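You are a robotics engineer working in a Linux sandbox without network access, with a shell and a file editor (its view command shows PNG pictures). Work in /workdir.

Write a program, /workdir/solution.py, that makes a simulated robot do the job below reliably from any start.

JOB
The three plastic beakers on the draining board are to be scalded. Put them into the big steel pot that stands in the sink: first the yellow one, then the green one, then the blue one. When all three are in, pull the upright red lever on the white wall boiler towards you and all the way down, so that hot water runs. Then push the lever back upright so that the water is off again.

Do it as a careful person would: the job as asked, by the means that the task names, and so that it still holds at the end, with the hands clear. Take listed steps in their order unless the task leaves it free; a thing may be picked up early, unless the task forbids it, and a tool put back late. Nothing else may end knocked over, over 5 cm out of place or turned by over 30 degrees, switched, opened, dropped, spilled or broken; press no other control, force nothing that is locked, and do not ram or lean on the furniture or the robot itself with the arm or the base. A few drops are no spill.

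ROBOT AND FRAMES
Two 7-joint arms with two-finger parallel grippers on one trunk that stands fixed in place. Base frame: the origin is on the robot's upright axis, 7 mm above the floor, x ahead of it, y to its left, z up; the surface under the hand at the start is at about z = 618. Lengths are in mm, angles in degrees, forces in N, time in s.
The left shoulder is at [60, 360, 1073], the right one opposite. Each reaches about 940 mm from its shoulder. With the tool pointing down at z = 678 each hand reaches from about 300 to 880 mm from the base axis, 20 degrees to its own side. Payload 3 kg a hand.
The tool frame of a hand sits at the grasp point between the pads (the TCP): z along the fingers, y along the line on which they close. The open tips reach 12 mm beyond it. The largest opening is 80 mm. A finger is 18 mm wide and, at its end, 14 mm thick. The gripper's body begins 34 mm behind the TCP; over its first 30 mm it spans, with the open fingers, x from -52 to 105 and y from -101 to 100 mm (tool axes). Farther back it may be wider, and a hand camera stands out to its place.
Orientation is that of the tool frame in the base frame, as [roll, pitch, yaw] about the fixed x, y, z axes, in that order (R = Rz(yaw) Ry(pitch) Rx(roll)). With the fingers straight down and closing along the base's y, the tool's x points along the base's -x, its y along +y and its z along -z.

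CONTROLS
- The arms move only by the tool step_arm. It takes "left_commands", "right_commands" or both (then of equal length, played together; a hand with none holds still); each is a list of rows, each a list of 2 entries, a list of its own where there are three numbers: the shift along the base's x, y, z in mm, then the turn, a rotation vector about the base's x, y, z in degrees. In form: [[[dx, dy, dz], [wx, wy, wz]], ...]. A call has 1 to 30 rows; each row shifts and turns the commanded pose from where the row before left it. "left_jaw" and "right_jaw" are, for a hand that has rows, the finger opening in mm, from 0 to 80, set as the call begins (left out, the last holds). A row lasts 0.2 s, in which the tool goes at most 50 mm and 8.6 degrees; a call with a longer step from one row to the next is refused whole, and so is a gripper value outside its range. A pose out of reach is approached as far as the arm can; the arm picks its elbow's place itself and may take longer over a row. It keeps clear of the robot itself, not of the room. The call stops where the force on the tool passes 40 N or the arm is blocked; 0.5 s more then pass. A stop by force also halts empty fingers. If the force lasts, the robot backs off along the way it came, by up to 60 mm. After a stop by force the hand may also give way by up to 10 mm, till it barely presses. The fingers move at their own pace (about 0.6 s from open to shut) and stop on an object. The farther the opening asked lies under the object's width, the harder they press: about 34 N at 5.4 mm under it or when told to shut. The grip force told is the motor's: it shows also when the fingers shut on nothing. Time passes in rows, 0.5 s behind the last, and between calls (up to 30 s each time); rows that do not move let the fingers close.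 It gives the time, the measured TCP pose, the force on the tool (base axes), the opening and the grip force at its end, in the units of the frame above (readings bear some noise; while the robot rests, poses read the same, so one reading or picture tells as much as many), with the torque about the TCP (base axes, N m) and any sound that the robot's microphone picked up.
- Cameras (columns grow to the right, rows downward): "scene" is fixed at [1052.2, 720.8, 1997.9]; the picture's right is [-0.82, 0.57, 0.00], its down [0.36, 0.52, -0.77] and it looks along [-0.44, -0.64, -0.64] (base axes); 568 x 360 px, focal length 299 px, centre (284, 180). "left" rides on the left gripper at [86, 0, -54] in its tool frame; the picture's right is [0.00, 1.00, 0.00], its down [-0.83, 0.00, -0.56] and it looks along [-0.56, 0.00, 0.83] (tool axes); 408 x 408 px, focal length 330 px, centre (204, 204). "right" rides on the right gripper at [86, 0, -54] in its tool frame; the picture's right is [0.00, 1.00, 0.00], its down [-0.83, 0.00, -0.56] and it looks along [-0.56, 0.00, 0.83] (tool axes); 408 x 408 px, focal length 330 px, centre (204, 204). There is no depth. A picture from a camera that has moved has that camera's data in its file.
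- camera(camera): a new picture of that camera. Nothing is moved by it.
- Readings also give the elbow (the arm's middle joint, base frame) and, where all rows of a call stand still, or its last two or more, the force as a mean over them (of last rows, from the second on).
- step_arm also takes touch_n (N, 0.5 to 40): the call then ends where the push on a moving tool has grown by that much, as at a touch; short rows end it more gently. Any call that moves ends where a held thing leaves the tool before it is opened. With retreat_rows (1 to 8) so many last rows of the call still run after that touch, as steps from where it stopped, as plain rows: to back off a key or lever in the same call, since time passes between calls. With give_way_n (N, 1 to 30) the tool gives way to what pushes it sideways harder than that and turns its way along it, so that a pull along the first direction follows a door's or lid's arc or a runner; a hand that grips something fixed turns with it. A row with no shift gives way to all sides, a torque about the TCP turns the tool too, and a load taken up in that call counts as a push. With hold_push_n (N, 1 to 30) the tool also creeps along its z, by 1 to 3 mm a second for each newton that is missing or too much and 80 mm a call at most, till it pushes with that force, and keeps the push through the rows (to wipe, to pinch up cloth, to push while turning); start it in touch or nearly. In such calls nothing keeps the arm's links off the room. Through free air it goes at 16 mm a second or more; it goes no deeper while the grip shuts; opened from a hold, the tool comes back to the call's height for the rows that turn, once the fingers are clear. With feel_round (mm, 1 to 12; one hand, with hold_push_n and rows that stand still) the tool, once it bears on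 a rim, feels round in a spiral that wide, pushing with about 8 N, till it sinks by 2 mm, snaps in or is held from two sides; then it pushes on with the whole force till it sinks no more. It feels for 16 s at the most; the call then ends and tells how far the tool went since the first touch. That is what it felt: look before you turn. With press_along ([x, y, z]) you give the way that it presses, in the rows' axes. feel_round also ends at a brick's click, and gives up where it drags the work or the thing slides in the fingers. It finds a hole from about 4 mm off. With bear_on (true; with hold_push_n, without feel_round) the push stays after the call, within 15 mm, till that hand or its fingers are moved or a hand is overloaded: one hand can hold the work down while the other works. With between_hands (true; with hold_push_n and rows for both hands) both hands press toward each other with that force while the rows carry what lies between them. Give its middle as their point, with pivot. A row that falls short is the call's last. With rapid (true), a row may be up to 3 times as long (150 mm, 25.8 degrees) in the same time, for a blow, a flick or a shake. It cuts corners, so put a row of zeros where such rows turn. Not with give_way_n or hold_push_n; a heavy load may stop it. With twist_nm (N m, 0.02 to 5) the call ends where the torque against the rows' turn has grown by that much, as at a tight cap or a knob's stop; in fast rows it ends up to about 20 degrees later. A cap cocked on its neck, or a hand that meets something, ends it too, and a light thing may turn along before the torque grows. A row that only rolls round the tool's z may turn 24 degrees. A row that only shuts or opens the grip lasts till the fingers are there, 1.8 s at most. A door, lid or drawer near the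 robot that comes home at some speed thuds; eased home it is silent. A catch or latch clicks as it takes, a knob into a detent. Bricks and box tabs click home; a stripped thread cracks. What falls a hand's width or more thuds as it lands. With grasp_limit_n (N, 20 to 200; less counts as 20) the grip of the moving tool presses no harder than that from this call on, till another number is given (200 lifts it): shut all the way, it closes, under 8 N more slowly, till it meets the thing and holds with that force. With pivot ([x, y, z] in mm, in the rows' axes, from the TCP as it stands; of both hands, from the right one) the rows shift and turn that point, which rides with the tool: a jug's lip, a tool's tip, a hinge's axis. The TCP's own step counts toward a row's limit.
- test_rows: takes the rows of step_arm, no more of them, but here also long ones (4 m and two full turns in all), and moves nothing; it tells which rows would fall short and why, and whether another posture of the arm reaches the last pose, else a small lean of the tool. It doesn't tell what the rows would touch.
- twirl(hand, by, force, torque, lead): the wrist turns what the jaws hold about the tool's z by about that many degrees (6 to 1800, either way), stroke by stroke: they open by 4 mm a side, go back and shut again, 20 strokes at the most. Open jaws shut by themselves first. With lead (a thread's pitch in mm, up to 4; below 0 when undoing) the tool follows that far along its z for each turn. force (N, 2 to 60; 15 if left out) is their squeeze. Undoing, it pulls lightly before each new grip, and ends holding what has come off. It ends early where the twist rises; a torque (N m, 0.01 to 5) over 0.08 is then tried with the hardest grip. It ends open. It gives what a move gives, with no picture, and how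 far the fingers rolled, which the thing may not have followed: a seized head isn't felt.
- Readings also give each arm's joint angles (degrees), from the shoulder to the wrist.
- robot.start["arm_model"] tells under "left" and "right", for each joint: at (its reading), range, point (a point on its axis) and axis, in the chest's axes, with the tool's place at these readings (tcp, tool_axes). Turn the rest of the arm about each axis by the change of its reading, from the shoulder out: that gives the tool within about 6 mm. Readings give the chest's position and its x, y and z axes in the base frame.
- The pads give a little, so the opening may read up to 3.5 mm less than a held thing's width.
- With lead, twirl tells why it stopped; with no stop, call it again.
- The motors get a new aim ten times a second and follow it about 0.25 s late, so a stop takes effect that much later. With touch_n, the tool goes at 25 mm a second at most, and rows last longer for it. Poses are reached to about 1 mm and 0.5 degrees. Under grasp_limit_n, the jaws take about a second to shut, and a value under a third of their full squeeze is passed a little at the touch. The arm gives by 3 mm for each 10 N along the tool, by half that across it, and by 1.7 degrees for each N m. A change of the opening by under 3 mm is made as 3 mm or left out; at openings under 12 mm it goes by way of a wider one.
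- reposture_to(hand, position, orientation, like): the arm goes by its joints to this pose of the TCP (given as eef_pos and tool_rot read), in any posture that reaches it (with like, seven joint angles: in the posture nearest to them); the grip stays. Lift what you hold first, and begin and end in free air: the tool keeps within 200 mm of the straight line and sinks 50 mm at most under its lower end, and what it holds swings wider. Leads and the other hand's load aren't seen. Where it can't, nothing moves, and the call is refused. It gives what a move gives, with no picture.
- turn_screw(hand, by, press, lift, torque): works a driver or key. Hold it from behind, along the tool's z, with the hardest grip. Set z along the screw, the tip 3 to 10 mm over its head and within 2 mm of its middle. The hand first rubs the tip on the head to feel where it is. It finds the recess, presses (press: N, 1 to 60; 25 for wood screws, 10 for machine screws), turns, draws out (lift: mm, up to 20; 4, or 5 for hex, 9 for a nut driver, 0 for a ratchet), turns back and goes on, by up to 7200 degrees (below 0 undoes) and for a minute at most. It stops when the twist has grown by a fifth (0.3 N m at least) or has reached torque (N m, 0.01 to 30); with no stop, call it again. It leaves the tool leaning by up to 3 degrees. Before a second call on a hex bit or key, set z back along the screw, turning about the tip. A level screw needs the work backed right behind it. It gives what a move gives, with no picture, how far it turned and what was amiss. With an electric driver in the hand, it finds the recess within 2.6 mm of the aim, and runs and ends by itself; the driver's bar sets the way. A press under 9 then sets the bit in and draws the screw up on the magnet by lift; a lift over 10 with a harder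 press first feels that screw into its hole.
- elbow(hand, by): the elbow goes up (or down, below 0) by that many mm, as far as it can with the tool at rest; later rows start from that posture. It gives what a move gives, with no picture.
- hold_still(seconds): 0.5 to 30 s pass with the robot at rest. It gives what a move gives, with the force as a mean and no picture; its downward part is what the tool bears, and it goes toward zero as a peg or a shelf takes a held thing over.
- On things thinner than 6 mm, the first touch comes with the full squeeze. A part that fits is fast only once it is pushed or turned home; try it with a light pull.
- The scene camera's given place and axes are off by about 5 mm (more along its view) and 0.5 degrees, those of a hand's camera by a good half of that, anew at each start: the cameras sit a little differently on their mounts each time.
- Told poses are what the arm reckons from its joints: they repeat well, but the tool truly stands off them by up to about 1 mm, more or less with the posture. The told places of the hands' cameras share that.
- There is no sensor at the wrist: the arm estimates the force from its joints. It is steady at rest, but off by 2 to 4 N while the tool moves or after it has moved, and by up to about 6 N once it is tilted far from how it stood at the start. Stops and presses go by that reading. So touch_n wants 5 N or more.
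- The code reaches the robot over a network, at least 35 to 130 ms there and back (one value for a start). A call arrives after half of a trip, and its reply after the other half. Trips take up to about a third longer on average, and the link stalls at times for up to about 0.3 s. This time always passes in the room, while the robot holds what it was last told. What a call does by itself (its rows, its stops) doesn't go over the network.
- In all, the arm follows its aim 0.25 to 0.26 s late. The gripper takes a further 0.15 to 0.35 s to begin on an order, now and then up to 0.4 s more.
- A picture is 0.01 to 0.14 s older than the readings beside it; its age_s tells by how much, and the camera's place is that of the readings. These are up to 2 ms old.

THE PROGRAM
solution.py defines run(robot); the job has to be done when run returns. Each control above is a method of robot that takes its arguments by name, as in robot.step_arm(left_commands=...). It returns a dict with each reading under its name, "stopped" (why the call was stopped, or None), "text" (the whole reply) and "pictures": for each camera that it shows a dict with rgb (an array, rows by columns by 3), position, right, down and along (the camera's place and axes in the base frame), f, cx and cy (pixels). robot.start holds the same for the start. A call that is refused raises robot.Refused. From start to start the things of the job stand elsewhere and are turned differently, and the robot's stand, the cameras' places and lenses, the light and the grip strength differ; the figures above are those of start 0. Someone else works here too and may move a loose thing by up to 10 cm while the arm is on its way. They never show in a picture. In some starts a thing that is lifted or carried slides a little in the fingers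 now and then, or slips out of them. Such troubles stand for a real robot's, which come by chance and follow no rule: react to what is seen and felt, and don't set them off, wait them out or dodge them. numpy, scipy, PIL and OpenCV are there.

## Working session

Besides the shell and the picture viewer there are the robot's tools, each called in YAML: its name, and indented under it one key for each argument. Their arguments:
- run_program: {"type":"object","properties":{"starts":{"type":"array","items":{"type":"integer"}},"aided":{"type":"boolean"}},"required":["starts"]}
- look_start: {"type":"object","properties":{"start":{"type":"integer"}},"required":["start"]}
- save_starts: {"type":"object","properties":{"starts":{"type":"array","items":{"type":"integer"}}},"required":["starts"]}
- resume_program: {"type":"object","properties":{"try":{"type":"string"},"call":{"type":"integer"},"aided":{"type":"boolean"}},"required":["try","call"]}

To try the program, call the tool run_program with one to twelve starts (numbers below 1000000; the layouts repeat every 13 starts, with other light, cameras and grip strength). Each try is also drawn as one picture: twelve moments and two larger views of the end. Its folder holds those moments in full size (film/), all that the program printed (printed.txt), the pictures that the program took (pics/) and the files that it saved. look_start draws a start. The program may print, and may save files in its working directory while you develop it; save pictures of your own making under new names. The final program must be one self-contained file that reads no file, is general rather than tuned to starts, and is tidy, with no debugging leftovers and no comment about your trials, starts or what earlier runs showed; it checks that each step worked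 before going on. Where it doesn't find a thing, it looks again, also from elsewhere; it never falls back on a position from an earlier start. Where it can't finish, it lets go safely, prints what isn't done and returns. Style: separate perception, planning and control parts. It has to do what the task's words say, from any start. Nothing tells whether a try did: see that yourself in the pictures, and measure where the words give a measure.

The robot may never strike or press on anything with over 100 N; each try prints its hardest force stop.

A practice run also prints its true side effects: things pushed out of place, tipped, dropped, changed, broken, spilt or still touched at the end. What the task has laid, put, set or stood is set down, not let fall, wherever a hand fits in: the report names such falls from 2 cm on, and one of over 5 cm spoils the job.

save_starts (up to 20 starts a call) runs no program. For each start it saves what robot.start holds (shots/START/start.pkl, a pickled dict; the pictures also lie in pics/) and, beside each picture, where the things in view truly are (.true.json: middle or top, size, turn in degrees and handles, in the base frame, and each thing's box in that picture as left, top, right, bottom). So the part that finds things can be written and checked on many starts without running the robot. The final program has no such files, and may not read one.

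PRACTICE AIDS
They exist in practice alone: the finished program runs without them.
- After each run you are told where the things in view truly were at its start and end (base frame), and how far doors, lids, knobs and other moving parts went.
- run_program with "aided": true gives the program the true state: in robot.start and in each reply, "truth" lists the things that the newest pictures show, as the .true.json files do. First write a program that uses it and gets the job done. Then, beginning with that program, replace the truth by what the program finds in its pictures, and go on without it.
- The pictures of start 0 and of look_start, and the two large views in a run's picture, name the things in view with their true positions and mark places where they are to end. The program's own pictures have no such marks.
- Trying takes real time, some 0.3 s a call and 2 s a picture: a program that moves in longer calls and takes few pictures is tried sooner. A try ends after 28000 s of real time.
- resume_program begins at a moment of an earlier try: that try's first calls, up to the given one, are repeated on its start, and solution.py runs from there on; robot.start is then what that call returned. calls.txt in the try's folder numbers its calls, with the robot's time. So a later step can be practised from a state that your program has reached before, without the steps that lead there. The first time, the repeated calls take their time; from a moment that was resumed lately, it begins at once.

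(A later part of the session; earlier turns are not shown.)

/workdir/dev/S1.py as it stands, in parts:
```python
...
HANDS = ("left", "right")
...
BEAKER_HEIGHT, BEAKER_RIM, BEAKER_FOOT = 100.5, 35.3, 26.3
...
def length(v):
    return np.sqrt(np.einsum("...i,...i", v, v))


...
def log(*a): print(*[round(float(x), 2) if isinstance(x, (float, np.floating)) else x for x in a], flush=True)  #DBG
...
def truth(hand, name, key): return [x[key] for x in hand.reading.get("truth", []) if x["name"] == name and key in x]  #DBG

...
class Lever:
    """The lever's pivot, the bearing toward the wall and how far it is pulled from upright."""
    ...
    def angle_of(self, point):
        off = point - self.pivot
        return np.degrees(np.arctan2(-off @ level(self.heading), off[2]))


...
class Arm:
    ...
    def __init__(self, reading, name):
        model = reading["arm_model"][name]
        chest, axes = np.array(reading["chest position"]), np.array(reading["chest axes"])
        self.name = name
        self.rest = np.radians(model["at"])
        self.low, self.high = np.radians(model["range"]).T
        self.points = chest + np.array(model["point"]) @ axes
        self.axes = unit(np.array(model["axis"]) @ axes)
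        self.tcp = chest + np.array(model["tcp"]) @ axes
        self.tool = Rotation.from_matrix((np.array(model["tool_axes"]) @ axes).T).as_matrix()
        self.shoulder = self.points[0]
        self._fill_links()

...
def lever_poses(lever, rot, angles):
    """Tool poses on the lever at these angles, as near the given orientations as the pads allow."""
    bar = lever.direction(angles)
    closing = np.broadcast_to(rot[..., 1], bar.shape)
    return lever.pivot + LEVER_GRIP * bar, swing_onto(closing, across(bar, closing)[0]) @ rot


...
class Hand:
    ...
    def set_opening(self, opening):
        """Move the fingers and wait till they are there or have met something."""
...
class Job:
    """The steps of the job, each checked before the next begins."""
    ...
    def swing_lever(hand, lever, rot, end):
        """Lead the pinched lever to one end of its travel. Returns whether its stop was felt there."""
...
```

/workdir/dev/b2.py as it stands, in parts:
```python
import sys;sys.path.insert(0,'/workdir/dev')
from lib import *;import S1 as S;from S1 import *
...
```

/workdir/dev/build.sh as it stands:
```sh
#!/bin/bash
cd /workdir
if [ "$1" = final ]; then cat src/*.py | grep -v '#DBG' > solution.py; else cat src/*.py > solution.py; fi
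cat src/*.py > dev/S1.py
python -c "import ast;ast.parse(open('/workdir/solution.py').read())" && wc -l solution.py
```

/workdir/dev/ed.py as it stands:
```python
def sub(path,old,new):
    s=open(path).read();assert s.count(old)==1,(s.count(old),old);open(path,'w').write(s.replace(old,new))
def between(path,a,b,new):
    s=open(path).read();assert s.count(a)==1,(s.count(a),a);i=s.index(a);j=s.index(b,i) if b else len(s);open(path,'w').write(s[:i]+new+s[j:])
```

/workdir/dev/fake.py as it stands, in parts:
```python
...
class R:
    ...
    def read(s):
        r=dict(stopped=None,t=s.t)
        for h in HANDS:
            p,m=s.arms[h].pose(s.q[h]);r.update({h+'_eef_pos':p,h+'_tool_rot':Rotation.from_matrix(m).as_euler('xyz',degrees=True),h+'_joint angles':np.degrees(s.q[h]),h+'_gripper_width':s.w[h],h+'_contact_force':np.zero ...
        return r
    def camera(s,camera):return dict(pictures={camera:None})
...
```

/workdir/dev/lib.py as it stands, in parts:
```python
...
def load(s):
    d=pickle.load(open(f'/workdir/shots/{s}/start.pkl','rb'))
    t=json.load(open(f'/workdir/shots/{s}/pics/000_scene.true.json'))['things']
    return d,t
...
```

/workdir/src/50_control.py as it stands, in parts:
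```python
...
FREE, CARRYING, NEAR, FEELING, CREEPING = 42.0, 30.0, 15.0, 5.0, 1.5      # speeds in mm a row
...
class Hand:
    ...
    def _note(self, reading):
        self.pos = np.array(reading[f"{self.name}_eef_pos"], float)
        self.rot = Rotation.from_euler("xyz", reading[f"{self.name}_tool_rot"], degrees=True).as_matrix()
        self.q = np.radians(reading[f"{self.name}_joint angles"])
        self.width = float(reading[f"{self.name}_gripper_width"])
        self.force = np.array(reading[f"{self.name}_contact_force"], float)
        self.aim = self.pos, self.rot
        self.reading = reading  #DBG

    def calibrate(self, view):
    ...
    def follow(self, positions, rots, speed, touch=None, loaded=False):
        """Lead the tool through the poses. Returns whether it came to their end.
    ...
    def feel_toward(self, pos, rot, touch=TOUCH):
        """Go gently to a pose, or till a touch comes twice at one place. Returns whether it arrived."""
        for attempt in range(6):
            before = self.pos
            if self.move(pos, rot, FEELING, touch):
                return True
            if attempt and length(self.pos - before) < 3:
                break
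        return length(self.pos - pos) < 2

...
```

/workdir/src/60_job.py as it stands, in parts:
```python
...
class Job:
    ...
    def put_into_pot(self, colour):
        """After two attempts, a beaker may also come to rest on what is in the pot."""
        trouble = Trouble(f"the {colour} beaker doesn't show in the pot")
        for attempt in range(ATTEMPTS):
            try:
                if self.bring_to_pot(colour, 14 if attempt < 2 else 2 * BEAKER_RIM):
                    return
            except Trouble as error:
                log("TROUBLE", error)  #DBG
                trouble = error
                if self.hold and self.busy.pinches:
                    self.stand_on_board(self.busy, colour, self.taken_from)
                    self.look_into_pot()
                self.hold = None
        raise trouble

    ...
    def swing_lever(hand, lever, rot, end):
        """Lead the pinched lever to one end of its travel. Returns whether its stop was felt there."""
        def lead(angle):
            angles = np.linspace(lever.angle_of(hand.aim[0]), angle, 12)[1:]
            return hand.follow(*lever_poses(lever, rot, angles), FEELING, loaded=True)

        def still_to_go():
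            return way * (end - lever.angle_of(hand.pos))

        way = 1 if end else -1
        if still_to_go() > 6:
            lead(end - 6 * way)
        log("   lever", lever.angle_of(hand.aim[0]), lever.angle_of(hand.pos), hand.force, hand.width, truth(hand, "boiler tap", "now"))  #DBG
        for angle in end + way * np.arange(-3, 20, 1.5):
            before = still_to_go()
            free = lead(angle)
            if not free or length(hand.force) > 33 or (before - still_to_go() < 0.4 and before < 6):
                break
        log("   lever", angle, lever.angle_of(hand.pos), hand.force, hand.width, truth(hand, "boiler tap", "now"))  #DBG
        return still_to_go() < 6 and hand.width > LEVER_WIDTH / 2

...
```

```bash
cd /workdir && cat src/20_see.py
```

```text
# ======================================================================================
# Perception
# ======================================================================================

def ramp(x, zero, one):
    return np.clip((x - zero) / (one - zero), 0, 1)


def climb(score, start, spread, rounds=10, batch=160):
    """Maximise a score of many parameter rows near a start. Returns the best row and its score."""
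    rng = np.random.default_rng(0)
    mean, cov = np.asarray(start, float), np.diag(np.square(spread))
    best, best_score = mean, -np.inf
    for _ in range(rounds):
        rows = np.r_[[mean, best], rng.multivariate_normal(mean, cov, batch)]
        scores = score(rows)
        elite = rows[np.argsort(-scores)[:batch // 8]]
        best, best_score = elite[0], scores.max()
        cov = 0.15 * cov + 0.85 * (elite - mean).T @ (elite - mean) / len(elite)
        mean = elite.mean(0)
    return best, best_score


class View:
    """One picture with its camera. A hand's picture also knows the tool's pose and opening."""

    def __init__(self, picture, tool=None, opening=None, mount_error=(0, 0, 0)):
        self.rgb = np.asarray(picture["rgb"], np.float32)
        self.axes = np.array([picture["right"], picture["down"], picture["along"]], float)
        self.told_position = np.array(picture["position"], float)
        self.focal, self.centre = picture["f"], complex(picture["cx"] - 0.5, picture["cy"] - 0.5)
        self.tool, self.opening = tool, opening
        self._maps = {}
        self.set_mount_error(mount_error)

    def set_mount_error(self, error):
        """Shift the camera in its own axes, and leave the fingers out of the picture."""
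        self.position = self.told_position + np.asarray(error) @ self.axes
        self.free = np.ones(self.rgb.shape[:2], np.float32)
        if self.tool is not None:
            pos, rot = self.tool
            for side in (-1, 1):
                corners = [(x, side * (self.opening / 2 + y), z) for x in (-11, 11)
                           for y, z in ((-2, 13), (16, 13), (-2, -6), (8, -30), (30, -30))]
                self.hide(pos + np.array(corners) @ rot.T)

    def cover(self, corners):
        """A mask of the convex shape that the corners span in the picture."""
        pixels = self.project(corners)
        hull = cv2.convexHull(np.c_[pixels.real, pixels.imag].round().astype(np.int32))
        return cv2.fillConvexPoly(np.zeros_like(self.free), hull, 1)

    def hide(self, corners):
        self.free *= 1 - self.cover(corners)

    def hide_all_but(self, corners):
        self.free *= self.cover(corners)

    def project(self, points):
        """Pixels as complex numbers, column + i row."""
        local = (points - self.position) @ self.axes.T
        return self.centre + self.focal * (local[..., 0] + 1j * local[..., 1]) / np.maximum(local[..., 2], 1)

    def on_level(self, pixels, height):
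        """Where the rays through the pixels meet a level plane."""
        slope = (pixels - self.centre) / self.focal
        rays = np.stack([slope.real, slope.imag, np.ones(slope.shape)], -1) @ self.axes
        return self.position + rays * (height - self.position[2]) / np.minimum(rays[..., 2:], -1e-3)

    @staticmethod
    def sample(image, pixels):
        return ndimage.map_coordinates(image, [pixels.imag, pixels.real], order=1)

    def sees(self, points):
        return self.sample(self.free, self.project(points))

    def edges(self, blur):
        """Edge strength from 0 to 1, with twice the gradient's direction as the complex angle."""
        if "edges" not in self._maps:
            light = np.log(self.rgb + 30)
            dx, dy = (ndimage.gaussian_filter(light, (1, 1, 0), order) for order in ((0, 1, 0), (1, 0, 0)))
            doubled = (dx + 1j * dy) ** 2
            self._maps["edges"] = doubled.mean(2) / (np.abs(doubled).mean(2) + 0.04 ** 2)
        if blur not in self._maps:
            gain = np.hypot(1.7, blur) / np.hypot(1.7, 1)
            self._maps[blur] = gain * ndimage.gaussian_filter(self._maps["edges"], blur)
        return self._maps[blur]

    def colour(self, name):
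        """How much each pixel has this colour, from 0 to 1."""
        if name not in self._maps:
            smooth = cv2.GaussianBlur(self.rgb, (0, 0), 0.7)
            hue, saturation, value = cv2.split(cv2.cvtColor(smooth, cv2.COLOR_RGB2HSV))
            saturation = saturation * value / (value + 2)
            purer_than_card = np.clip((57 - hue) / 25 - 0.5 * ramp(value, 190, 230), 0.2, 0.8)
            middle, width, least = {"yellow": (50, 17, purer_than_card), "green": (138, 38, 0.45),
                                    "blue": (226, 22, 0.7 - 0.25 * ramp(value, 60, 150)),
                                    "red": (357, 16, 0.45)}[name]
            off = np.abs((hue - middle + 180) % 360 - 180)
            self._maps[name] = ramp(off, width + 4, width - 2) * ramp(saturation, least - 0.1, least + 0.1)
        return self._maps[name]

    def edge_support(self, points, tangents, blur, with_fingers=False):
        """How well edges in the picture follow each of the outlines."""
        pixels = self.project(points)
        along = self.project(points + tangents) - pixels
        agreement = -(self.sample(self.edges(blur), pixels) * np.exp(-2j * np.angle(along))).real
        return (agreement if with_fingers else agreement * self.sample(self.free, pixels)).mean(-1)

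    def colour_support(self, name, points, outward, margin):
        """How well each outline has the colour just inside it and not just outside."""
        inner, outer = self.project(points - margin * outward), self.project(points + margin * outward)
        seen = self.sample(self.free, inner) * self.sample(self.free, outer)
        return (seen * (self.sample(self.colour(name), inner) - self.sample(self.colour(name), outer))).mean(-1)


def along_segments(segments, count):
    """Evenly spread points on line segments, and the segments' directions there."""
    start, end = np.asarray(segments, float).transpose(1, 0, 2)[:, :, None]
    points = start + np.linspace(0.1, 0.9, count)[:, None] * (end - start)
    return points.reshape(-1, 3), np.repeat(unit(end - start), count, 1).reshape(-1, 3)


# ---- the hand cameras' true places

FINGER_EDGES = np.array([
    [(9, 14, 10.6), (9, 0, 10.5)], [(9, 14.1, 10.6), (9, 14.1, -4)], [(9, 9.2, 10.5), (9, 9.4, -4.5)],
    [(9, 8, -4.8), (9, 0, -4.7)], [(9, 8.1, -4.8), (-9, 8.3, -4.8)], [(-9, 8.3, -4.8), (-9, 0, -4.7)],
    [(-9, 8.3, -4.8), (-9.5, 11.5, -10.3)]])


def find_mount_error(views):
    """How far a hand camera sits from its told place, from where the fingers show in its pictures."""
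    outlines = []
    for view in views:
        edges = FINGER_EDGES + [0, view.opening / 2, 0]
        points, tangents = along_segments(np.r_[edges, edges * [1, -1, 1]], 7)
        pos, rot = view.tool
        outlines.append((view, pos + points @ rot.T + view.position - view.told_position, tangents @ rot.T))

    def score(errors, blur):
        support = [view.edge_support(points - (errors @ view.axes)[:, None], tangents, blur, True)
                   for view, points, tangents in outlines]
        return np.mean(support, 0) - 2e-4 * length(errors) ** 2

    grid = combinations(*[np.arange(-9, 9.1, 1)] * 3).T
    return climb(lambda errors: score(errors, 1), grid[score(grid, 2).argmax()], [0.6] * 3, 5, 80)[0]


# ---- the pot and the sink

def pot_outline(pots):
    """The inner and outer edge of the rim."""
    angles = np.arange(0, 360, 3.0)
    radii = POT_RIM + np.resize([-2.3, 2.3], len(angles))
    return pots[..., None, :] + POT_DEPTH * UP + radii[:, None] * level(angles), level(angles + 90)


def sink_outline(origins, headings):
    straight = SINK_HALF - SINK_CORNER
    angles = np.arange(7.5, 90, 15)
    points = np.r_[[(SINK_HALF, y, 0) for y in np.linspace(-straight, straight, 20)],
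                   [straight, straight, 0] + SINK_CORNER * level(angles)]
    tangents = level(np.r_[np.zeros(20), angles] + 90)
    rots = turn((headings[:, None] + [0, 90, 180, 270]).reshape(-1, 1) * UP).transpose(0, 2, 1)
    shape = (len(headings), -1, 3)
    return origins[:, None] + (points @ rots).reshape(shape), (tangents @ rots).reshape(shape)


def pot_support(views, pots, blur):
    return sum(view.edge_support(*pot_outline(pots), blur) for view in views)


def sink_support(views, rows, height, blur):
    """Support for sinks given as rows of x, y and heading."""
    outline = sink_outline(np.c_[rows[:, :2], np.full(len(rows), height)], rows[:, 2])
    return sum(view.edge_support(*outline, blur) for view in views)


def pot_candidates(views, centre, reach, count):
    """The likeliest places of the pot on the level of the centre and within reach of it."""
    xs, ys = (np.arange(-r, r + 1, 7.0) for r in reach)
    grid = centre + combinations(xs, ys, [0]).T
    scores = np.concatenate([pot_support(views, part, 3) for part in np.array_split(grid, len(xs))])
    peaks = np.flatnonzero(scores == ndimage.maximum_filter(scores.reshape(len(xs), -1), 9).ravel())
    return grid[peaks[np.argsort(-scores[peaks])[:count]]]


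def fit_pot(views, guess, spread):
    """The pot near a guess, how clear its rim is where it is in view, and how much rim is in view."""
    def score(pots, blur):
        return pot_support(views, pots, blur) - 0.002 * ((pots[:, 2] - guess[2]) / spread[2]) ** 2

    pot = climb(lambda pots: score(pots, 3), guess, spread, 6)[0]
    pot, support = climb(lambda pots: score(pots, 1), pot, np.minimum(spread, 2), 6)
    seen = sum(view.sees(pot_outline(pot)[0]).mean() for view in views)
    return pot, support / max(seen, 0.15), seen


def fit_sink(views, guess, height):
    row = np.r_[guess.origin[:2], guess.heading]
    for blur, spread in ((3, [8, 8, 2]), (2, [3, 3, 0.7])):
        row, support = climb(lambda rows, b=blur: sink_support(views, rows, height, b), row, spread, 5)
    return Sink(np.r_[row[:2], height], row[2]), support


def find_pot_and_sink(views):
    """Search all that the arms reach for the pot with the sink round it.

    The sink's heading is only known up to a quarter turn. Returns None if they don't show.
    """
    best, best_support = None, 0.03
    centre = np.array([600, 0, WORKTOP_HEIGHT + POT_FLOOR])
    for guess in pot_candidates(views, centre, (500, 1050), 6):
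        pot = fit_pot(views, guess, [5, 5, 3])[0]
        height = pot[2] - POT_FLOOR
        offsets = np.arange(-120, 121, 12.0)
        rows = combinations(offsets + pot[0], offsets + pot[1], np.arange(0, 90, 4.0)).T
        row = rows[sink_support(views, rows, height, 3).argmax()]
        sink, support = fit_sink(views, Sink(np.r_[row[:2], height], row[2]), height)
        support *= pot_support(views, pot, 1)
        if support > best_support:
            best, best_support = (pot, sink), support
    return best


def face_the_wall(views, sink):
    """Of the sink's four headings, the one with the robot in front and the beakers on the board."""
    def evidence(option):
        if option.from_base(np.zeros(3))[0] > -SINK_HALF:
            return 0
        return sum(fit_resting_beaker(views, colour, sink.origin[2], False, option.on_board)[1]
                   for colour in ORDER)

    options = [Sink(sink.origin, (sink.heading + quarter + 180) % 360 - 180) for quarter in (0, 90, 180, 270)]
    scores = [evidence(option) for option in options]
    return options[int(np.argmax(scores))] if max(scores) > sorted(scores)[-2] + 0.25 else None


# ---- the beakers

def across(axis, toward):
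    """Two unit vectors square to the axis, the first as near the given direction as may be."""
    first = unit(toward - (toward * axis).sum(-1, keepdims=True) * axis)
    return first, np.cross(axis, first)


def cone_outline(eye, foot, axis, height, foot_radius, top_radius, count=12):
    """Points, tangents and outward directions of the silhouettes of blunt cones."""
    near, side = across(axis, eye - foot)
    eye_height, eye_radius = ((eye - foot) * axis).sum(-1), ((eye - foot) * near).sum(-1)
    widening = (top_radius - foot_radius) / height
    limb = np.arccos(np.clip((foot_radius + widening * eye_height) / (eye_radius + 1e-6), -1, 1))[:, None]
    run = (np.arange(count) + 0.5) / count
    near_arc, far_arc = limb * (2 * run - 1), np.pi + (np.pi - limb) * (2 * run - 1)
    foot_arc = np.where(eye_height[:, None] > 0, near_arc, far_arc)
    top_arc = np.where(eye_height[:, None] < height, near_arc, far_arc)
    rim_only = limb < 0.8
    rim = np.pi + (np.pi - limb) * np.linspace(-1, 1, 4 * count)
    angles = np.where(rim_only, rim, np.c_[foot_arc, top_arc, limb + 0 * run, -limb + 0 * run])[..., None]
    heights = height * np.where(rim_only, 1, np.r_[0 * run, 0 * run + 1, run, run])[..., None]
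    radial = np.cos(angles) * near[:, None] + np.sin(angles) * side[:, None]
    points = foot[:, None] + heights * axis[:, None] + (foot_radius + widening * heights) * radial
    on_arc = (rim_only | (np.arange(4 * count) < 2 * count))[..., None]
    tangents = np.where(on_arc, np.cross(axis[:, None], radial), axis[:, None] + widening * radial)
    outward = unit(np.cross(tangents, points - eye))
    from_middle = points - (foot + height / 2 * axis)[:, None]
    return points, tangents, outward * np.sign((outward * from_middle).sum(-1, keepdims=True))


def beaker_outline(view, feet, axes):
    return cone_outline(view.position, feet, np.broadcast_to(axes, feet.shape),
                        BEAKER_HEIGHT, BEAKER_FOOT, BEAKER_RIM)


def hide_beakers(view, beakers):
    for beaker in beakers:
        if view.sees(np.array([beaker.foot, beaker.middle, beaker.mouth])).any():
            view.hide(beaker_outline(view, beaker.foot[None], beaker.axis)[0][0])


def beaker_support(views, colour, feet, axes, slack):
    """How well beakers fit the pictures within the slack, for the part of them that is in view."""
    support, seen = 0, 0
    angles = np.linspace(-1.3, 1.3, 12)[:, None]
    for view in views:
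        points, tangents, outward = beaker_outline(view, feet, axes)
        near, side = across(axes, view.position - feet)
        radial = np.cos(angles) * near[:, None] + np.sin(angles) * side[:, None]
        lip = (feet + BEAKER_HEIGHT * axes)[:, None] + (BEAKER_RIM - 2) * radial
        pixel = length(feet.mean(0) - view.position) / view.focal
        blur = int(np.clip(round(slack / pixel), 1, 6))
        filled = view.sample(view.colour(colour), view.project(points - 12 * outward)).mean(-1)
        in_view = view.sees(points).mean(-1)
        edges = (0.8 * view.edge_support(points, tangents, blur)
                 + 0.2 * view.edge_support(lip, np.cross(axes[:, None], radial), blur))
        contrast = view.colour_support(colour, points, outward, min(2 * pixel + 1.5 * slack, 9))
        weight = 1 if view.tool is not None else 0.3
        support += weight * (0.4 * contrast + 0.6 * edges * ramp(filled, 0, 0.6 * in_view + 1e-3))
        seen += weight * in_view
    return support / (0.9 * np.maximum(seen, 0.27) + 0.06)


def resting(rows, height, lying):
    """Feet and axes of beakers at rest on a level, from rows of their middles' x, y and heading."""
    if not lying:
        return np.c_[rows[:, :2], np.full(len(rows), height)], np.tile(UP, (len(rows), 1))
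    axes = unit(level(rows[:, 2]) + UP * (BEAKER_RIM - BEAKER_FOOT) / BEAKER_HEIGHT)
    middles = np.c_[rows[:, :2], np.full(len(rows), height + (BEAKER_RIM + BEAKER_FOOT) / 2)]
    return middles - BEAKER_HEIGHT / 2 * axes, axes


def fit_resting_beaker(views, colour, height, lying, allowed):
    """The best fit, and its support, of a beaker on one level and at allowed places."""
    rng = np.random.default_rng(0)
    middles = []
    for view in views:
        rows, columns = np.nonzero(view.colour(colour) * view.free > 0.6)
        found = view.on_level(columns + 1j * rows, height + (31 if lying else 55))
        middles.append(rng.permutation(found[allowed(found)])[:200 if lying else 700])
    middles = np.concatenate(middles)
    if not len(middles):
        return None, 0
    headings = np.arange(0, 360, 30.0) if lying else [0.0]
    rows = np.array([(x, y, heading) for x, y, _ in middles for heading in headings])

    def score(rows, slack):
        return beaker_support(views, colour, *resting(rows, height, lying), slack)

    start = rows[score(rows, 6).argmax()]
    offsets = np.arange(-40, 41, 4.0)
    rows = start + combinations(offsets, offsets, [-15, 0, 15, 165, 180, 195] if lying else [0]).T
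    row = climb(lambda rows: score(rows, 2.5), rows[score(rows, 2.5).argmax()], [2, 2, 6], 3, 64)[0]
    row, support = climb(lambda rows: score(rows, 0.7), row, [1.5, 1.5, 3], 5, 64)
    feet, axes = resting(row[None], height, lying)
    return Beaker(feet[0], axes[0]), support


BEAKER_SEEN = 0.4


def find_beaker(views, colour, sink, anywhere=False):
    """The beaker standing on the board or, if anywhere, also lying, in the sink or in the pot."""
    places = [(0, False, sink.on_board)]
    if anywhere:
        places += [(POT_FLOOR, False, sink.holds), (0, True, sink.on_board), (POT_FLOOR, True, sink.holds)]
    best, best_support = None, BEAKER_SEEN
    for height, lying, allowed in places:
        beaker, support = fit_resting_beaker(views, colour, sink.origin[2] + height, lying, allowed)
        if support - 0.04 * lying > best_support:
            best, best_support = beaker, support
    return best


def fit_held_beaker(view, colour, expected):
    """The beaker in the fingers, which may have swung and slid between the pads; None if not seen."""
    pos, rot = view.tool

    def beakers(rows):
        swing = turn(rows[:, :1] * rot[:, 1] + rows[:, 2:] * rot[:, 0])
        axes = swing @ expected.axis
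        return pos + swing @ (expected.foot - pos) - rows[:, 1:2] * axes, axes

    def score(rows, slack):
        return beaker_support([view], colour, *beakers(rows), slack) - 0.002 * rows[:, 2] ** 2

    rows = combinations(np.arange(-45, 46, 2.5), np.arange(-9, 25, 3), [0]).T
    row, support = climb(lambda rows: score(rows, 0.7), rows[score(rows, 2).argmax()], [1.5, 1.5, 1], 7, 96)
    feet, axes = beakers(row[None])
    return Beaker(feet[0], axes[0]) if support > 0.3 else None


# ---- paper at a beaker's foot

def scrap_support(view, middles, headings):
    """How far each strip has creases along both its halves and is paler than the board on three sides."""
    along, side = level(headings)[:, None], level(headings + 90)[:, None]
    run = np.linspace(-0.3, 0.4, 12)[:, None]
    borders = [(SCRAP_LENGTH * run * along + sign * SCRAP_WIDTH / 2 * side, sign * side) for sign in (-1, 1)]
    borders += [(SCRAP_LENGTH / 2 * along + SCRAP_WIDTH * (run - 0.05) * side, along)]
    light = ndimage.gaussian_filter(np.log(view.rgb.min(2) + 30), 1.5)
    contrasts = []
    for border, outward in borders:
        inner, outer = (view.project(middles[:, None] + 6 * UP + border + way * outward) for way in (-9, 9))
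        contrast = np.tanh((view.sample(light, inner) - view.sample(light, outer)) / 0.25)
        contrasts.append((contrast * view.sample(view.free, inner) * view.sample(view.free, outer)).mean(-1))
    lengthwise, crosswise = combinations(SCRAP_LENGTH * run[:, 0], np.linspace(4, SCRAP_WIDTH / 2, 6))[..., None]
    creases = [view.edge_support(middles[:, None] + 12 * UP + lengthwise * along + sign * crosswise * side, along, 2)
               for sign in (-1, 1)]
    return (0.5 * np.min(contrasts, 0) + 0.5 * np.mean(contrasts, 0)) * ramp(np.min(creases, 0), 0, 0.06)


def fit_scrap(views, beaker, sink):
    """The bearing of the likeliest scrap that runs out from the beaker's foot, and its support."""
    def score(rows):
        middles = beaker.foot + rows[:, 1:2] * level(rows[:, 0])
        support = np.mean([scrap_support(view, middles, rows[:, 0] + rows[:, 2]) for view in views], 0)
        has_room = sink.on_board(middles + SCRAP_LENGTH / 2 * level(rows[:, 0])) & (sink.inside_by(middles) < -30)
        return support * has_room - 0.02 * ((rows[:, 1] - touching) / 15) ** 2

    touching = BEAKER_FOOT + SCRAP_LENGTH / 2
    rows = combinations(np.arange(0, 360, 3.0), touching + np.array([-9, 0, 9]), [-8, 0, 8]).T
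    row, support = climb(score, rows[score(rows).argmax()], [2, 4, 3], 4, 80)
    return row[0], support


# ---- the lever

@dataclass
class Lever:
    """The lever's pivot, the bearing toward the wall and how far it is pulled from upright."""
    pivot: np.ndarray
    heading: float
    angle: float

    def direction(self, angle):
        angle = np.radians(np.asarray(angle))[..., None]
        return np.cos(angle) * UP - np.sin(angle) * level(self.heading)

    def angle_of(self, point):
        off = point - self.pivot
        return np.degrees(np.arctan2(-off @ level(self.heading), off[2]))


def lever_outline(view, pivots, directions, heading):
    """The silhouettes of the bar and of the cap that it stands on."""
    width = level(heading + 90)
    thickness = np.cross(width, directions)
    side = across(directions, view.position - pivots)[1]
    half = (7.2 * np.abs(side @ width) + 3.2 * np.abs((side * thickness).sum(-1)) + 1)[:, None] * side
    run = np.linspace(26, LEVER_LENGTH - 3, 10)[:, None]
    flanks = [(pivots + sign * half)[:, None] + run * directions[:, None] for sign in (1, -1)]
    top = (pivots + LEVER_LENGTH * directions)[:, None] + np.linspace(-0.6, 0.6, 10)[:, None] * half[:, None]
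    bar = (np.concatenate(flanks + [top], 1), np.repeat(np.stack([directions, directions, side], 1), 10, 1),
           np.repeat(np.stack([side, -side, directions], 1), 10, 1))
    cap = cone_outline(view.position, pivots, directions, 20.0, 16.0, 16.0, 6)
    return [np.concatenate(parts, 1) for parts in zip(bar, cap)]


def fit_lever(views, guess, spread):
    """The lever with its pivot near the guess, at any angle; None if it is not seen there."""
    def score(rows, slack):
        support = 0
        for view in views:
            points, tangents, outward = lever_outline(view, rows[:, :3], guess.direction(rows[:, 3]), guess.heading)
            blur = int(np.clip(round(slack * view.focal / length(guess.pivot - view.position)), 1, 6))
            support += view.colour_support("red", points, outward, 1 + 1.2 * slack)
            support += view.edge_support(points, tangents, blur)
        return support / (2 * len(views)) - 0.005 * (length(rows[:, :3] - guess.pivot) / spread) ** 2

    offsets = np.linspace(-2.4, 2.4, 9) * spread
    rows = np.r_[guess.pivot, 0] + combinations(offsets, offsets, offsets, np.arange(0, 61, 10)).T
    row = climb(lambda rows: score(rows, 2.5), rows[score(rows, 5).argmax()], [spread / 3] * 3 + [4], 5)[0]
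    row, support = climb(lambda rows: score(rows, 0.7), row, [1, 1, 1, 1.5], 7)
    return Lever(row[:3], guess.heading, row[3]) if support > 0.35 else None
```

```bash
cd /workdir && python - <<'E'
import pickle,glob
for f in sorted(glob.glob('/workdir/runs/029_start23/v*.pkl'))[-5:]:
    d=pickle.load(open(f,'rb'));print(f[-7:],d['t'],d['tool'][0].round(),d['opening'])
E
awk '{printf "%s:%s:%s ", $1,$2,substr($4,1,4)}' runs/029_start23/calls.txt | rev | cut -c1-900 | rev
```

```text
v24.pkl 313.8 [ 773. -336. 1045.] 80.2
v25.pkl 318.1 [ 715. -332. 1544.] 80.2
v26.pkl 320.7 [ 704. -208. 1544.] 80.2
v27.pkl 361.4 [ 713. -332. 1544.] 79.8
v28.pkl 363.9 [ 702. -207. 1544.] 79.8bash: rev: command not found
bash: rev: command not found
```

```bash
cd /workdir && awk '$2>318{printf "%s:%s:%s ", $1,$2,substr($4,1,4)}' runs/029_start23/calls.txt
cat > dev/mk_resume.py <<'E'
"""mk_resume.py START TAILFILE: solution.py = debug build + embedded arm model + a test's run()"""
import sys;sys.path.insert(0,'/workdir/dev')
from lib import *
d,t=load(0)
s=open('/workdir/dev/S1.py').read()
s+='\nARM_MODEL='+repr(json.loads(json.dumps(d['arm_model'],default=lambda x:np.asarray(x).tolist())))+'''
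class Wrapped:
    def __init__(s,r):
        s._r=r;s.start=dict(r.hold_still(seconds=0.5));s.start['arm_model']=ARM_MODEL
        s.start['pictures']={h:r.camera(camera=h)['pictures'][h] for h in HANDS}
    def __getattr__(s,n): return getattr(s._r,n)
'''
open('/workdir/solution.py','w').write(s+open(sys.argv[1]).read())
E
cat > /tmp/tail.py <<'E'
def run(robot):
    r=Wrapped(robot);job=Job(r);hand=job.hands['right']
    lever=Lever(np.array([ 878.7, -255.5, 1455.4]),4.7178,-0.56)
    step=hand._step
    def st(rows,**k):
        out=step(rows,**k);log(len(rows),lever.angle_of(hand.pos),length(hand.pos-lever.pivot),hand.force,length(hand.force),hand.reading['right_wrist_torque'],truth(hand,'boiler tap','now'));return out
    hand._step=st
    rot=hand.rot
    hand.set_opening(0)
    job.swing_lever(hand,lever,rot,60);job.swing_lever(hand,lever,rot,0)
E
python dev/mk_resume.py /tmp/tail.py
```

```text
139:318.1:step 140:318.3:came 141:320.7:step 142:320.8:came 143:323.6:step 144:325.3:step 145:329.0:step 146:330.6:step 147:331.7:step 148:334.8:step 149:335.6:step 150:336.5:step 151:337.4:step 152:338.2:step 153:339.1:step 154:339.9:step 155:340.8:step 156:341.7:step 157:342.5:step 158:346.0:step 159:346.8:step 160:347.7:step 161:348.6:step 162:349.4:step 163:350.3:step 164:351.2:step 165:352.1:step 166:353.1:step 167:355.0:step 168:356.9:step 169:358.5:step 170:361.4:step 171:361.5:came 172:363.9:step 173:364.1:came 174:368.0:step 175:369.8:repo 
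```

resume_program:
  try: "029_start23"
  call: 145
  aided: true

```text
start 23: the program ran to its end; ended at 352 s after 21 calls; force stops 1, the hardest at 40 N; side effects: boiler tap is still touched; picture: runs/031_start23/film.png
truly, at the start (base frame, mm): beaker middle [689.0, -147.0, 937.0], turned 5.0 degrees; stock pot top [904.0, -334.0, 626.0], turned 5.0 degrees; beaker middle [659.0, -24.0, 937.0], turned 4.0 degrees; beaker middle [723.0, 421.0, 937.0], turned -5.0 degrees; boiler tap middle [879.0, -256.0, 1479.0], turned to 0.0 degrees (shut 0.0, open 60.0); boiler power key middle [964.0, -312.0, 1449.0], slid to -0.0 (shut 0.0, open 2.0)
truly, at the end (base frame, mm): beaker middle [923.0, -341.0, 677.0], turned -49.0 degrees; beaker middle [842.0, -379.0, 677.0], turned 0.0 degrees; beaker middle [866.0, -277.0, 674.0], turned -73.0 degrees; boiler tap middle [879.0, -256.0, 1479.0], turned to -0.0 degrees (shut 0.0, open 60.0); boiler power key middle [964.0, -312.0, 1449.0], slid to -0.0 (shut 0.0, open 2.0); pot sink mixer spout middle [1072.0, -267.0, 1262.0], turned to -18.0 degrees (shut -80.0, open 80.0)
truly, parts that move: boiler tap turns from 0 (shut) to 60 (open) degrees: 0 at the start, 0 to 60 on the way, -0 at the end; boiler power key slides from 0 (shut) to 2 (open) mm: -0 at the start, -0 to -0 on the way, -0 at the end; pot sink mixer spout turns from -80 (shut) to 80 (open) degrees: -18 at the start, -18 to -18 on the way, -18 at the end; pot sink cold tap turns from 0 (shut) to 120 (open) degrees: 0 at the start, 0 to 0 on the way, 0 at the end; carton flap turns from 0 (shut) to 170 (open) degrees: 4 at the start, 4 to 4 on the way, 4 at the end; carton flap turns from 0 (shut) to 170 (open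) degrees: 4 at the start, 4 to 4 on the way, 4 at the end; carton flap turns from 0 (shut) to 170 (open) degrees: 12 at the start, 12 to 12 on the way, 12 at the end; carton flap turns from 0 (shut) to 170 (open) degrees: 16 at the start, 16 to 16 on the way, 16 at the end
2 0.08 56.1 [-0.7  2.2 -0.5] 2.36 [0.09, 0.18, 0.04] [0.0]
2 -0.02 56.2 [-0.4  2.1 -0.4] 2.17 [0.21, 0.12, 0.02] [0.0]
12 48.33 56.25 [10.1  4.4  9.4] 14.48 [0.7, -0.38, -0.44] [47.9]
   lever 54.0 48.33 [10.1  4.4  9.4] 17.9 [47.9]
1 51.02 56.12 [12.1  5.7  9. ] 16.12 [0.62, -0.42, -0.46] [50.6]
1 52.8 56.4 [9.1 4.6 8.1] 13.02 [0.52, -0.56, -0.33] [52.4]
1 54.64 56.33 [9.  5.2 9.5] 14.08 [0.49, -0.33, -0.38] [53.8]
1 55.29 56.2 [10.1  3.9  9.5] 14.4 [0.51, -0.48, -0.3] [54.6]
1 56.78 56.22 [10.1  4.6  9.1] 14.35 [0.58, -0.51, -0.3] [56.0]
1 57.85 56.38 [11.3  6.2  9.7] 16.13 [0.61, -0.51, -0.37] [57.2]
1 59.35 56.29 [ 9.4  5.6 10.5] 15.16 [0.55, -0.55, -0.33] [58.6]
1 60.73 56.45 [ 8.8  5.9 11.7] 15.78 [0.55, -0.4, -0.45] [59.8]
1 60.96 56.44 [13.6  5.5 16.6] 22.15 [0.57, -0.37, -0.48] [60.0]
   lever 69.0 60.96 [13.6  5.5 16.6] 17.9 [60.0]
14 9.0 56.29 [-13.9   1.8   0.2] 14.02 [0.15, 0.35, -0.36] [8.7]
   lever 6.0 9.0 [-13.9   1.8   0.2] 17.9 [8.7]
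1 5.67 56.38 [-13.4   1.9   0. ] 13.53 [0.1, 0.33, -0.42] [5.5]
1 4.55 56.48 [-14.2   3.1  -0.6] 14.55 [0.19, 0.26, -0.54] [4.3]
1 2.92 56.57 [-14.3   3.6   0.4] 14.75 [0.22, 0.39, -0.52] [2.8]
1 1.31 56.52 [-14.7   2.4   0.7] 14.91 [0.22, 0.42, -0.38] [1.2]
   stop: stopped in row 1 (right hand): the force on the tool passed its limit  [ 878.8 -255.2 1512. ] [-8.6  1.6  1.3] 17.9
1 -0.13 56.6 [-8.6  1.6  1.3] 8.84 [-0.01, -0.05, 0.14] [-0.0]
   lever -3.0 -0.13 [-8.6  1.6  1.3] 17.9 [-0.0]
```

```bash
cd /workdir && python - <<'E'
import sys;sys.path.insert(0,'dev')
from ed import *
f='src/60_job.py'
sub(f,"""        def lead(angle):
            angles = np.linspace(lever.angle_of(hand.aim[0]), angle, 12)[1:]
            return hand.follow(*lever_poses(lever, rot, angles), FEELING, loaded=True)
""","""        def lead(angle, speed):
            angles = np.linspace(lever.angle_of(hand.aim[0]), angle, 12)[1:]
            return hand.follow(*lever_poses(lever, rot, angles), speed, loaded=True)
""")
sub(f,"lead(end - 6 * way)","lead(end - 6 * way, FEELING)")
sub(f,"free = lead(angle)","free = lead(angle, CREEPING / 3)")
sub(f,'''        """After two attempts, a beaker may also come to rest on what is in the pot."""
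''','''        """After two attempts, a beaker may be released a little higher above its place."""
''')
sub(f,"14 if attempt < 2 else 2 * BEAKER_RIM","14 if attempt < 2 else 28")
f='src/50_control.py'
sub(f,"""        self.aim = self.pos, self.rot
""","""        self.aim = self.pos, self.rot
        self.blocked = "blocked" in (reading.get("stopped") or "")
""")
sub(f,"if attempt and length(self.pos - before) < 3:","if self.blocked or (attempt and length(self.pos - before) < 3):")
E
dev/build.sh; python dev/mk_resume.py /tmp/tail.py
```

```text
1806 solution.py
```

resume_program:
  try: "029_start23"
  call: 145
  aided: true

```text
start 23: the program ran to its end; ended at 363 s after 22 calls; force stops 0; side effects: boiler tap is still touched; picture: runs/032_start23/film.png
truly, at the start (base frame, mm): beaker middle [689.0, -147.0, 937.0], turned 5.0 degrees; stock pot top [904.0, -334.0, 626.0], turned 5.0 degrees; beaker middle [659.0, -24.0, 937.0], turned 4.0 degrees; beaker middle [723.0, 421.0, 937.0], turned -5.0 degrees; boiler tap middle [879.0, -256.0, 1479.0], turned to 0.0 degrees (shut 0.0, open 60.0); boiler power key middle [964.0, -312.0, 1449.0], slid to -0.0 (shut 0.0, open 2.0)
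truly, at the end (base frame, mm): beaker middle [923.0, -341.0, 677.0], turned -49.0 degrees; beaker middle [842.0, -379.0, 677.0], turned 0.0 degrees; beaker middle [866.0, -277.0, 674.0], turned -73.0 degrees; boiler tap middle [879.0, -256.0, 1479.0], turned to -0.0 degrees (shut 0.0, open 60.0); boiler power key middle [964.0, -312.0, 1449.0], slid to -0.0 (shut 0.0, open 2.0); pot sink mixer spout middle [1072.0, -267.0, 1262.0], turned to -18.0 degrees (shut -80.0, open 80.0)
truly, parts that move: boiler tap turns from 0 (shut) to 60 (open) degrees: 0 at the start, 0 to 60 on the way, -0 at the end; boiler power key slides from 0 (shut) to 2 (open) mm: -0 at the start, -0 to -0 on the way, -0 at the end; pot sink mixer spout turns from -80 (shut) to 80 (open) degrees: -18 at the start, -18 to -18 on the way, -18 at the end
2 0.28 56.1 [-0.7  2.2 -0.5] 2.36 [0.09, 0.18, 0.04] [0.0]
2 0.18 56.2 [-0.3  2.1 -0.3] 2.14 [0.2, 0.08, 0.03] [0.0]
12 48.71 56.07 [10.6  4.8  9.6] 15.09 [0.65, -0.44, -0.41] [48.1]
   lever 54.0 48.71 [10.6  4.8  9.6] 17.9 [48.1]
7 51.09 56.04 [11.2  3.   8.3] 14.26 [0.54, -0.58, -0.26] [50.8]
4 52.65 55.88 [11.3  4.6  8.7] 14.98 [0.6, -0.65, -0.38] [52.1]
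4 53.71 56.09 [11.4  5.   8.9] 15.3 [0.58, -0.66, -0.39] [53.3]
4 55.19 56.06 [10.6  4.3  9.2] 14.68 [0.55, -0.61, -0.46] [54.8]
4 55.94 56.06 [10.8  5.4  9.6] 15.43 [0.53, -0.5, -0.47] [55.5]
4 57.88 56.24 [ 9.2  4.8 10.1] 14.48 [0.55, -0.49, -0.53] [57.2]
4 59.28 55.99 [ 9.1  4.  10. ] 14.1 [0.61, -0.54, -0.37] [58.5]
4 60.35 56.19 [ 9.8  5.4 10.5] 15.34 [0.61, -0.52, -0.48] [59.7]
4 60.72 56.22 [16.3  4.  18. ] 24.61 [0.64, -0.35, -0.54] [60.0]
   lever 69.0 60.72 [16.3  4.  18. ] 17.9 [60.0]
14 8.18 56.27 [-13.6   1.4  -1.3] 13.73 [0.36, 0.24, -0.3] [8.1]
   lever 6.0 8.18 [-13.6   1.4  -1.3] 17.9 [8.1]
7 5.39 56.45 [-14.5   3.5  -1.3] 14.97 [0.24, 0.21, -0.5] [5.3]
4 4.14 56.35 [-13.8   3.7  -1.5] 14.37 [0.22, 0.27, -0.54] [4.1]
4 2.42 56.35 [-14.1   3.3  -1.7] 14.58 [0.25, 0.24, -0.36] [2.7]
4 1.59 56.62 [-13.9   2.7  -1.6] 14.25 [0.23, 0.26, -0.39] [1.8]
4 -0.46 56.61 [-14.8   0.7  -0.2] 14.82 [0.33, 0.22, -0.36] [-0.0]
4 -0.46 56.61 [-26.5   0.1  -6.5] 27.29 [0.19, 0.26, -0.15] [-0.0]
   lever -4.5 -0.46 [-26.5   0.1  -6.5] 17.9 [-0.0]
```

```bash
cd /workdir && python - <<'E'
import sys;sys.path.insert(0,'dev')
from ed import *
f='src/60_job.py'
sub(f,"""        for angle in end + way * np.arange(-3, 20, 1.5):
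""","""        firm = max(length(hand.force) + 6, 20)
        for angle in end + way * np.arange(-3, 20, 1.5):
""")
sub(f,"(before - still_to_go() < 0.4 and before < 6)","(length(hand.force) > firm and before - still_to_go() < 0.7)")
E
dev/build.sh
cat > dev/sum.sh <<'E'
#!/bin/bash
# sum.sh RUN : notable log lines
for d in /workdir/runs/$1_start*; do echo "== $(basename $d): $(grep -v '^$' $d/printed.txt | grep -E '^first' | cut -c1-34) plans $(grep -E '^   plan' $d/printed.txt | awk '{printf "%s ",$2}') down $(grep -E '^   down' $d/printed.txt | sed 's/\].*//' | awk '{printf "%s ",$NF}')"
grep -E 'TROUBLE|Not done|no path|refused|Traceback|Error|^pull|blocked|left the tool|passed its' $d/printed.txt | cut -c1-150; done
E
chmod +x dev/sum.sh
```

```text
1807 solution.py
```

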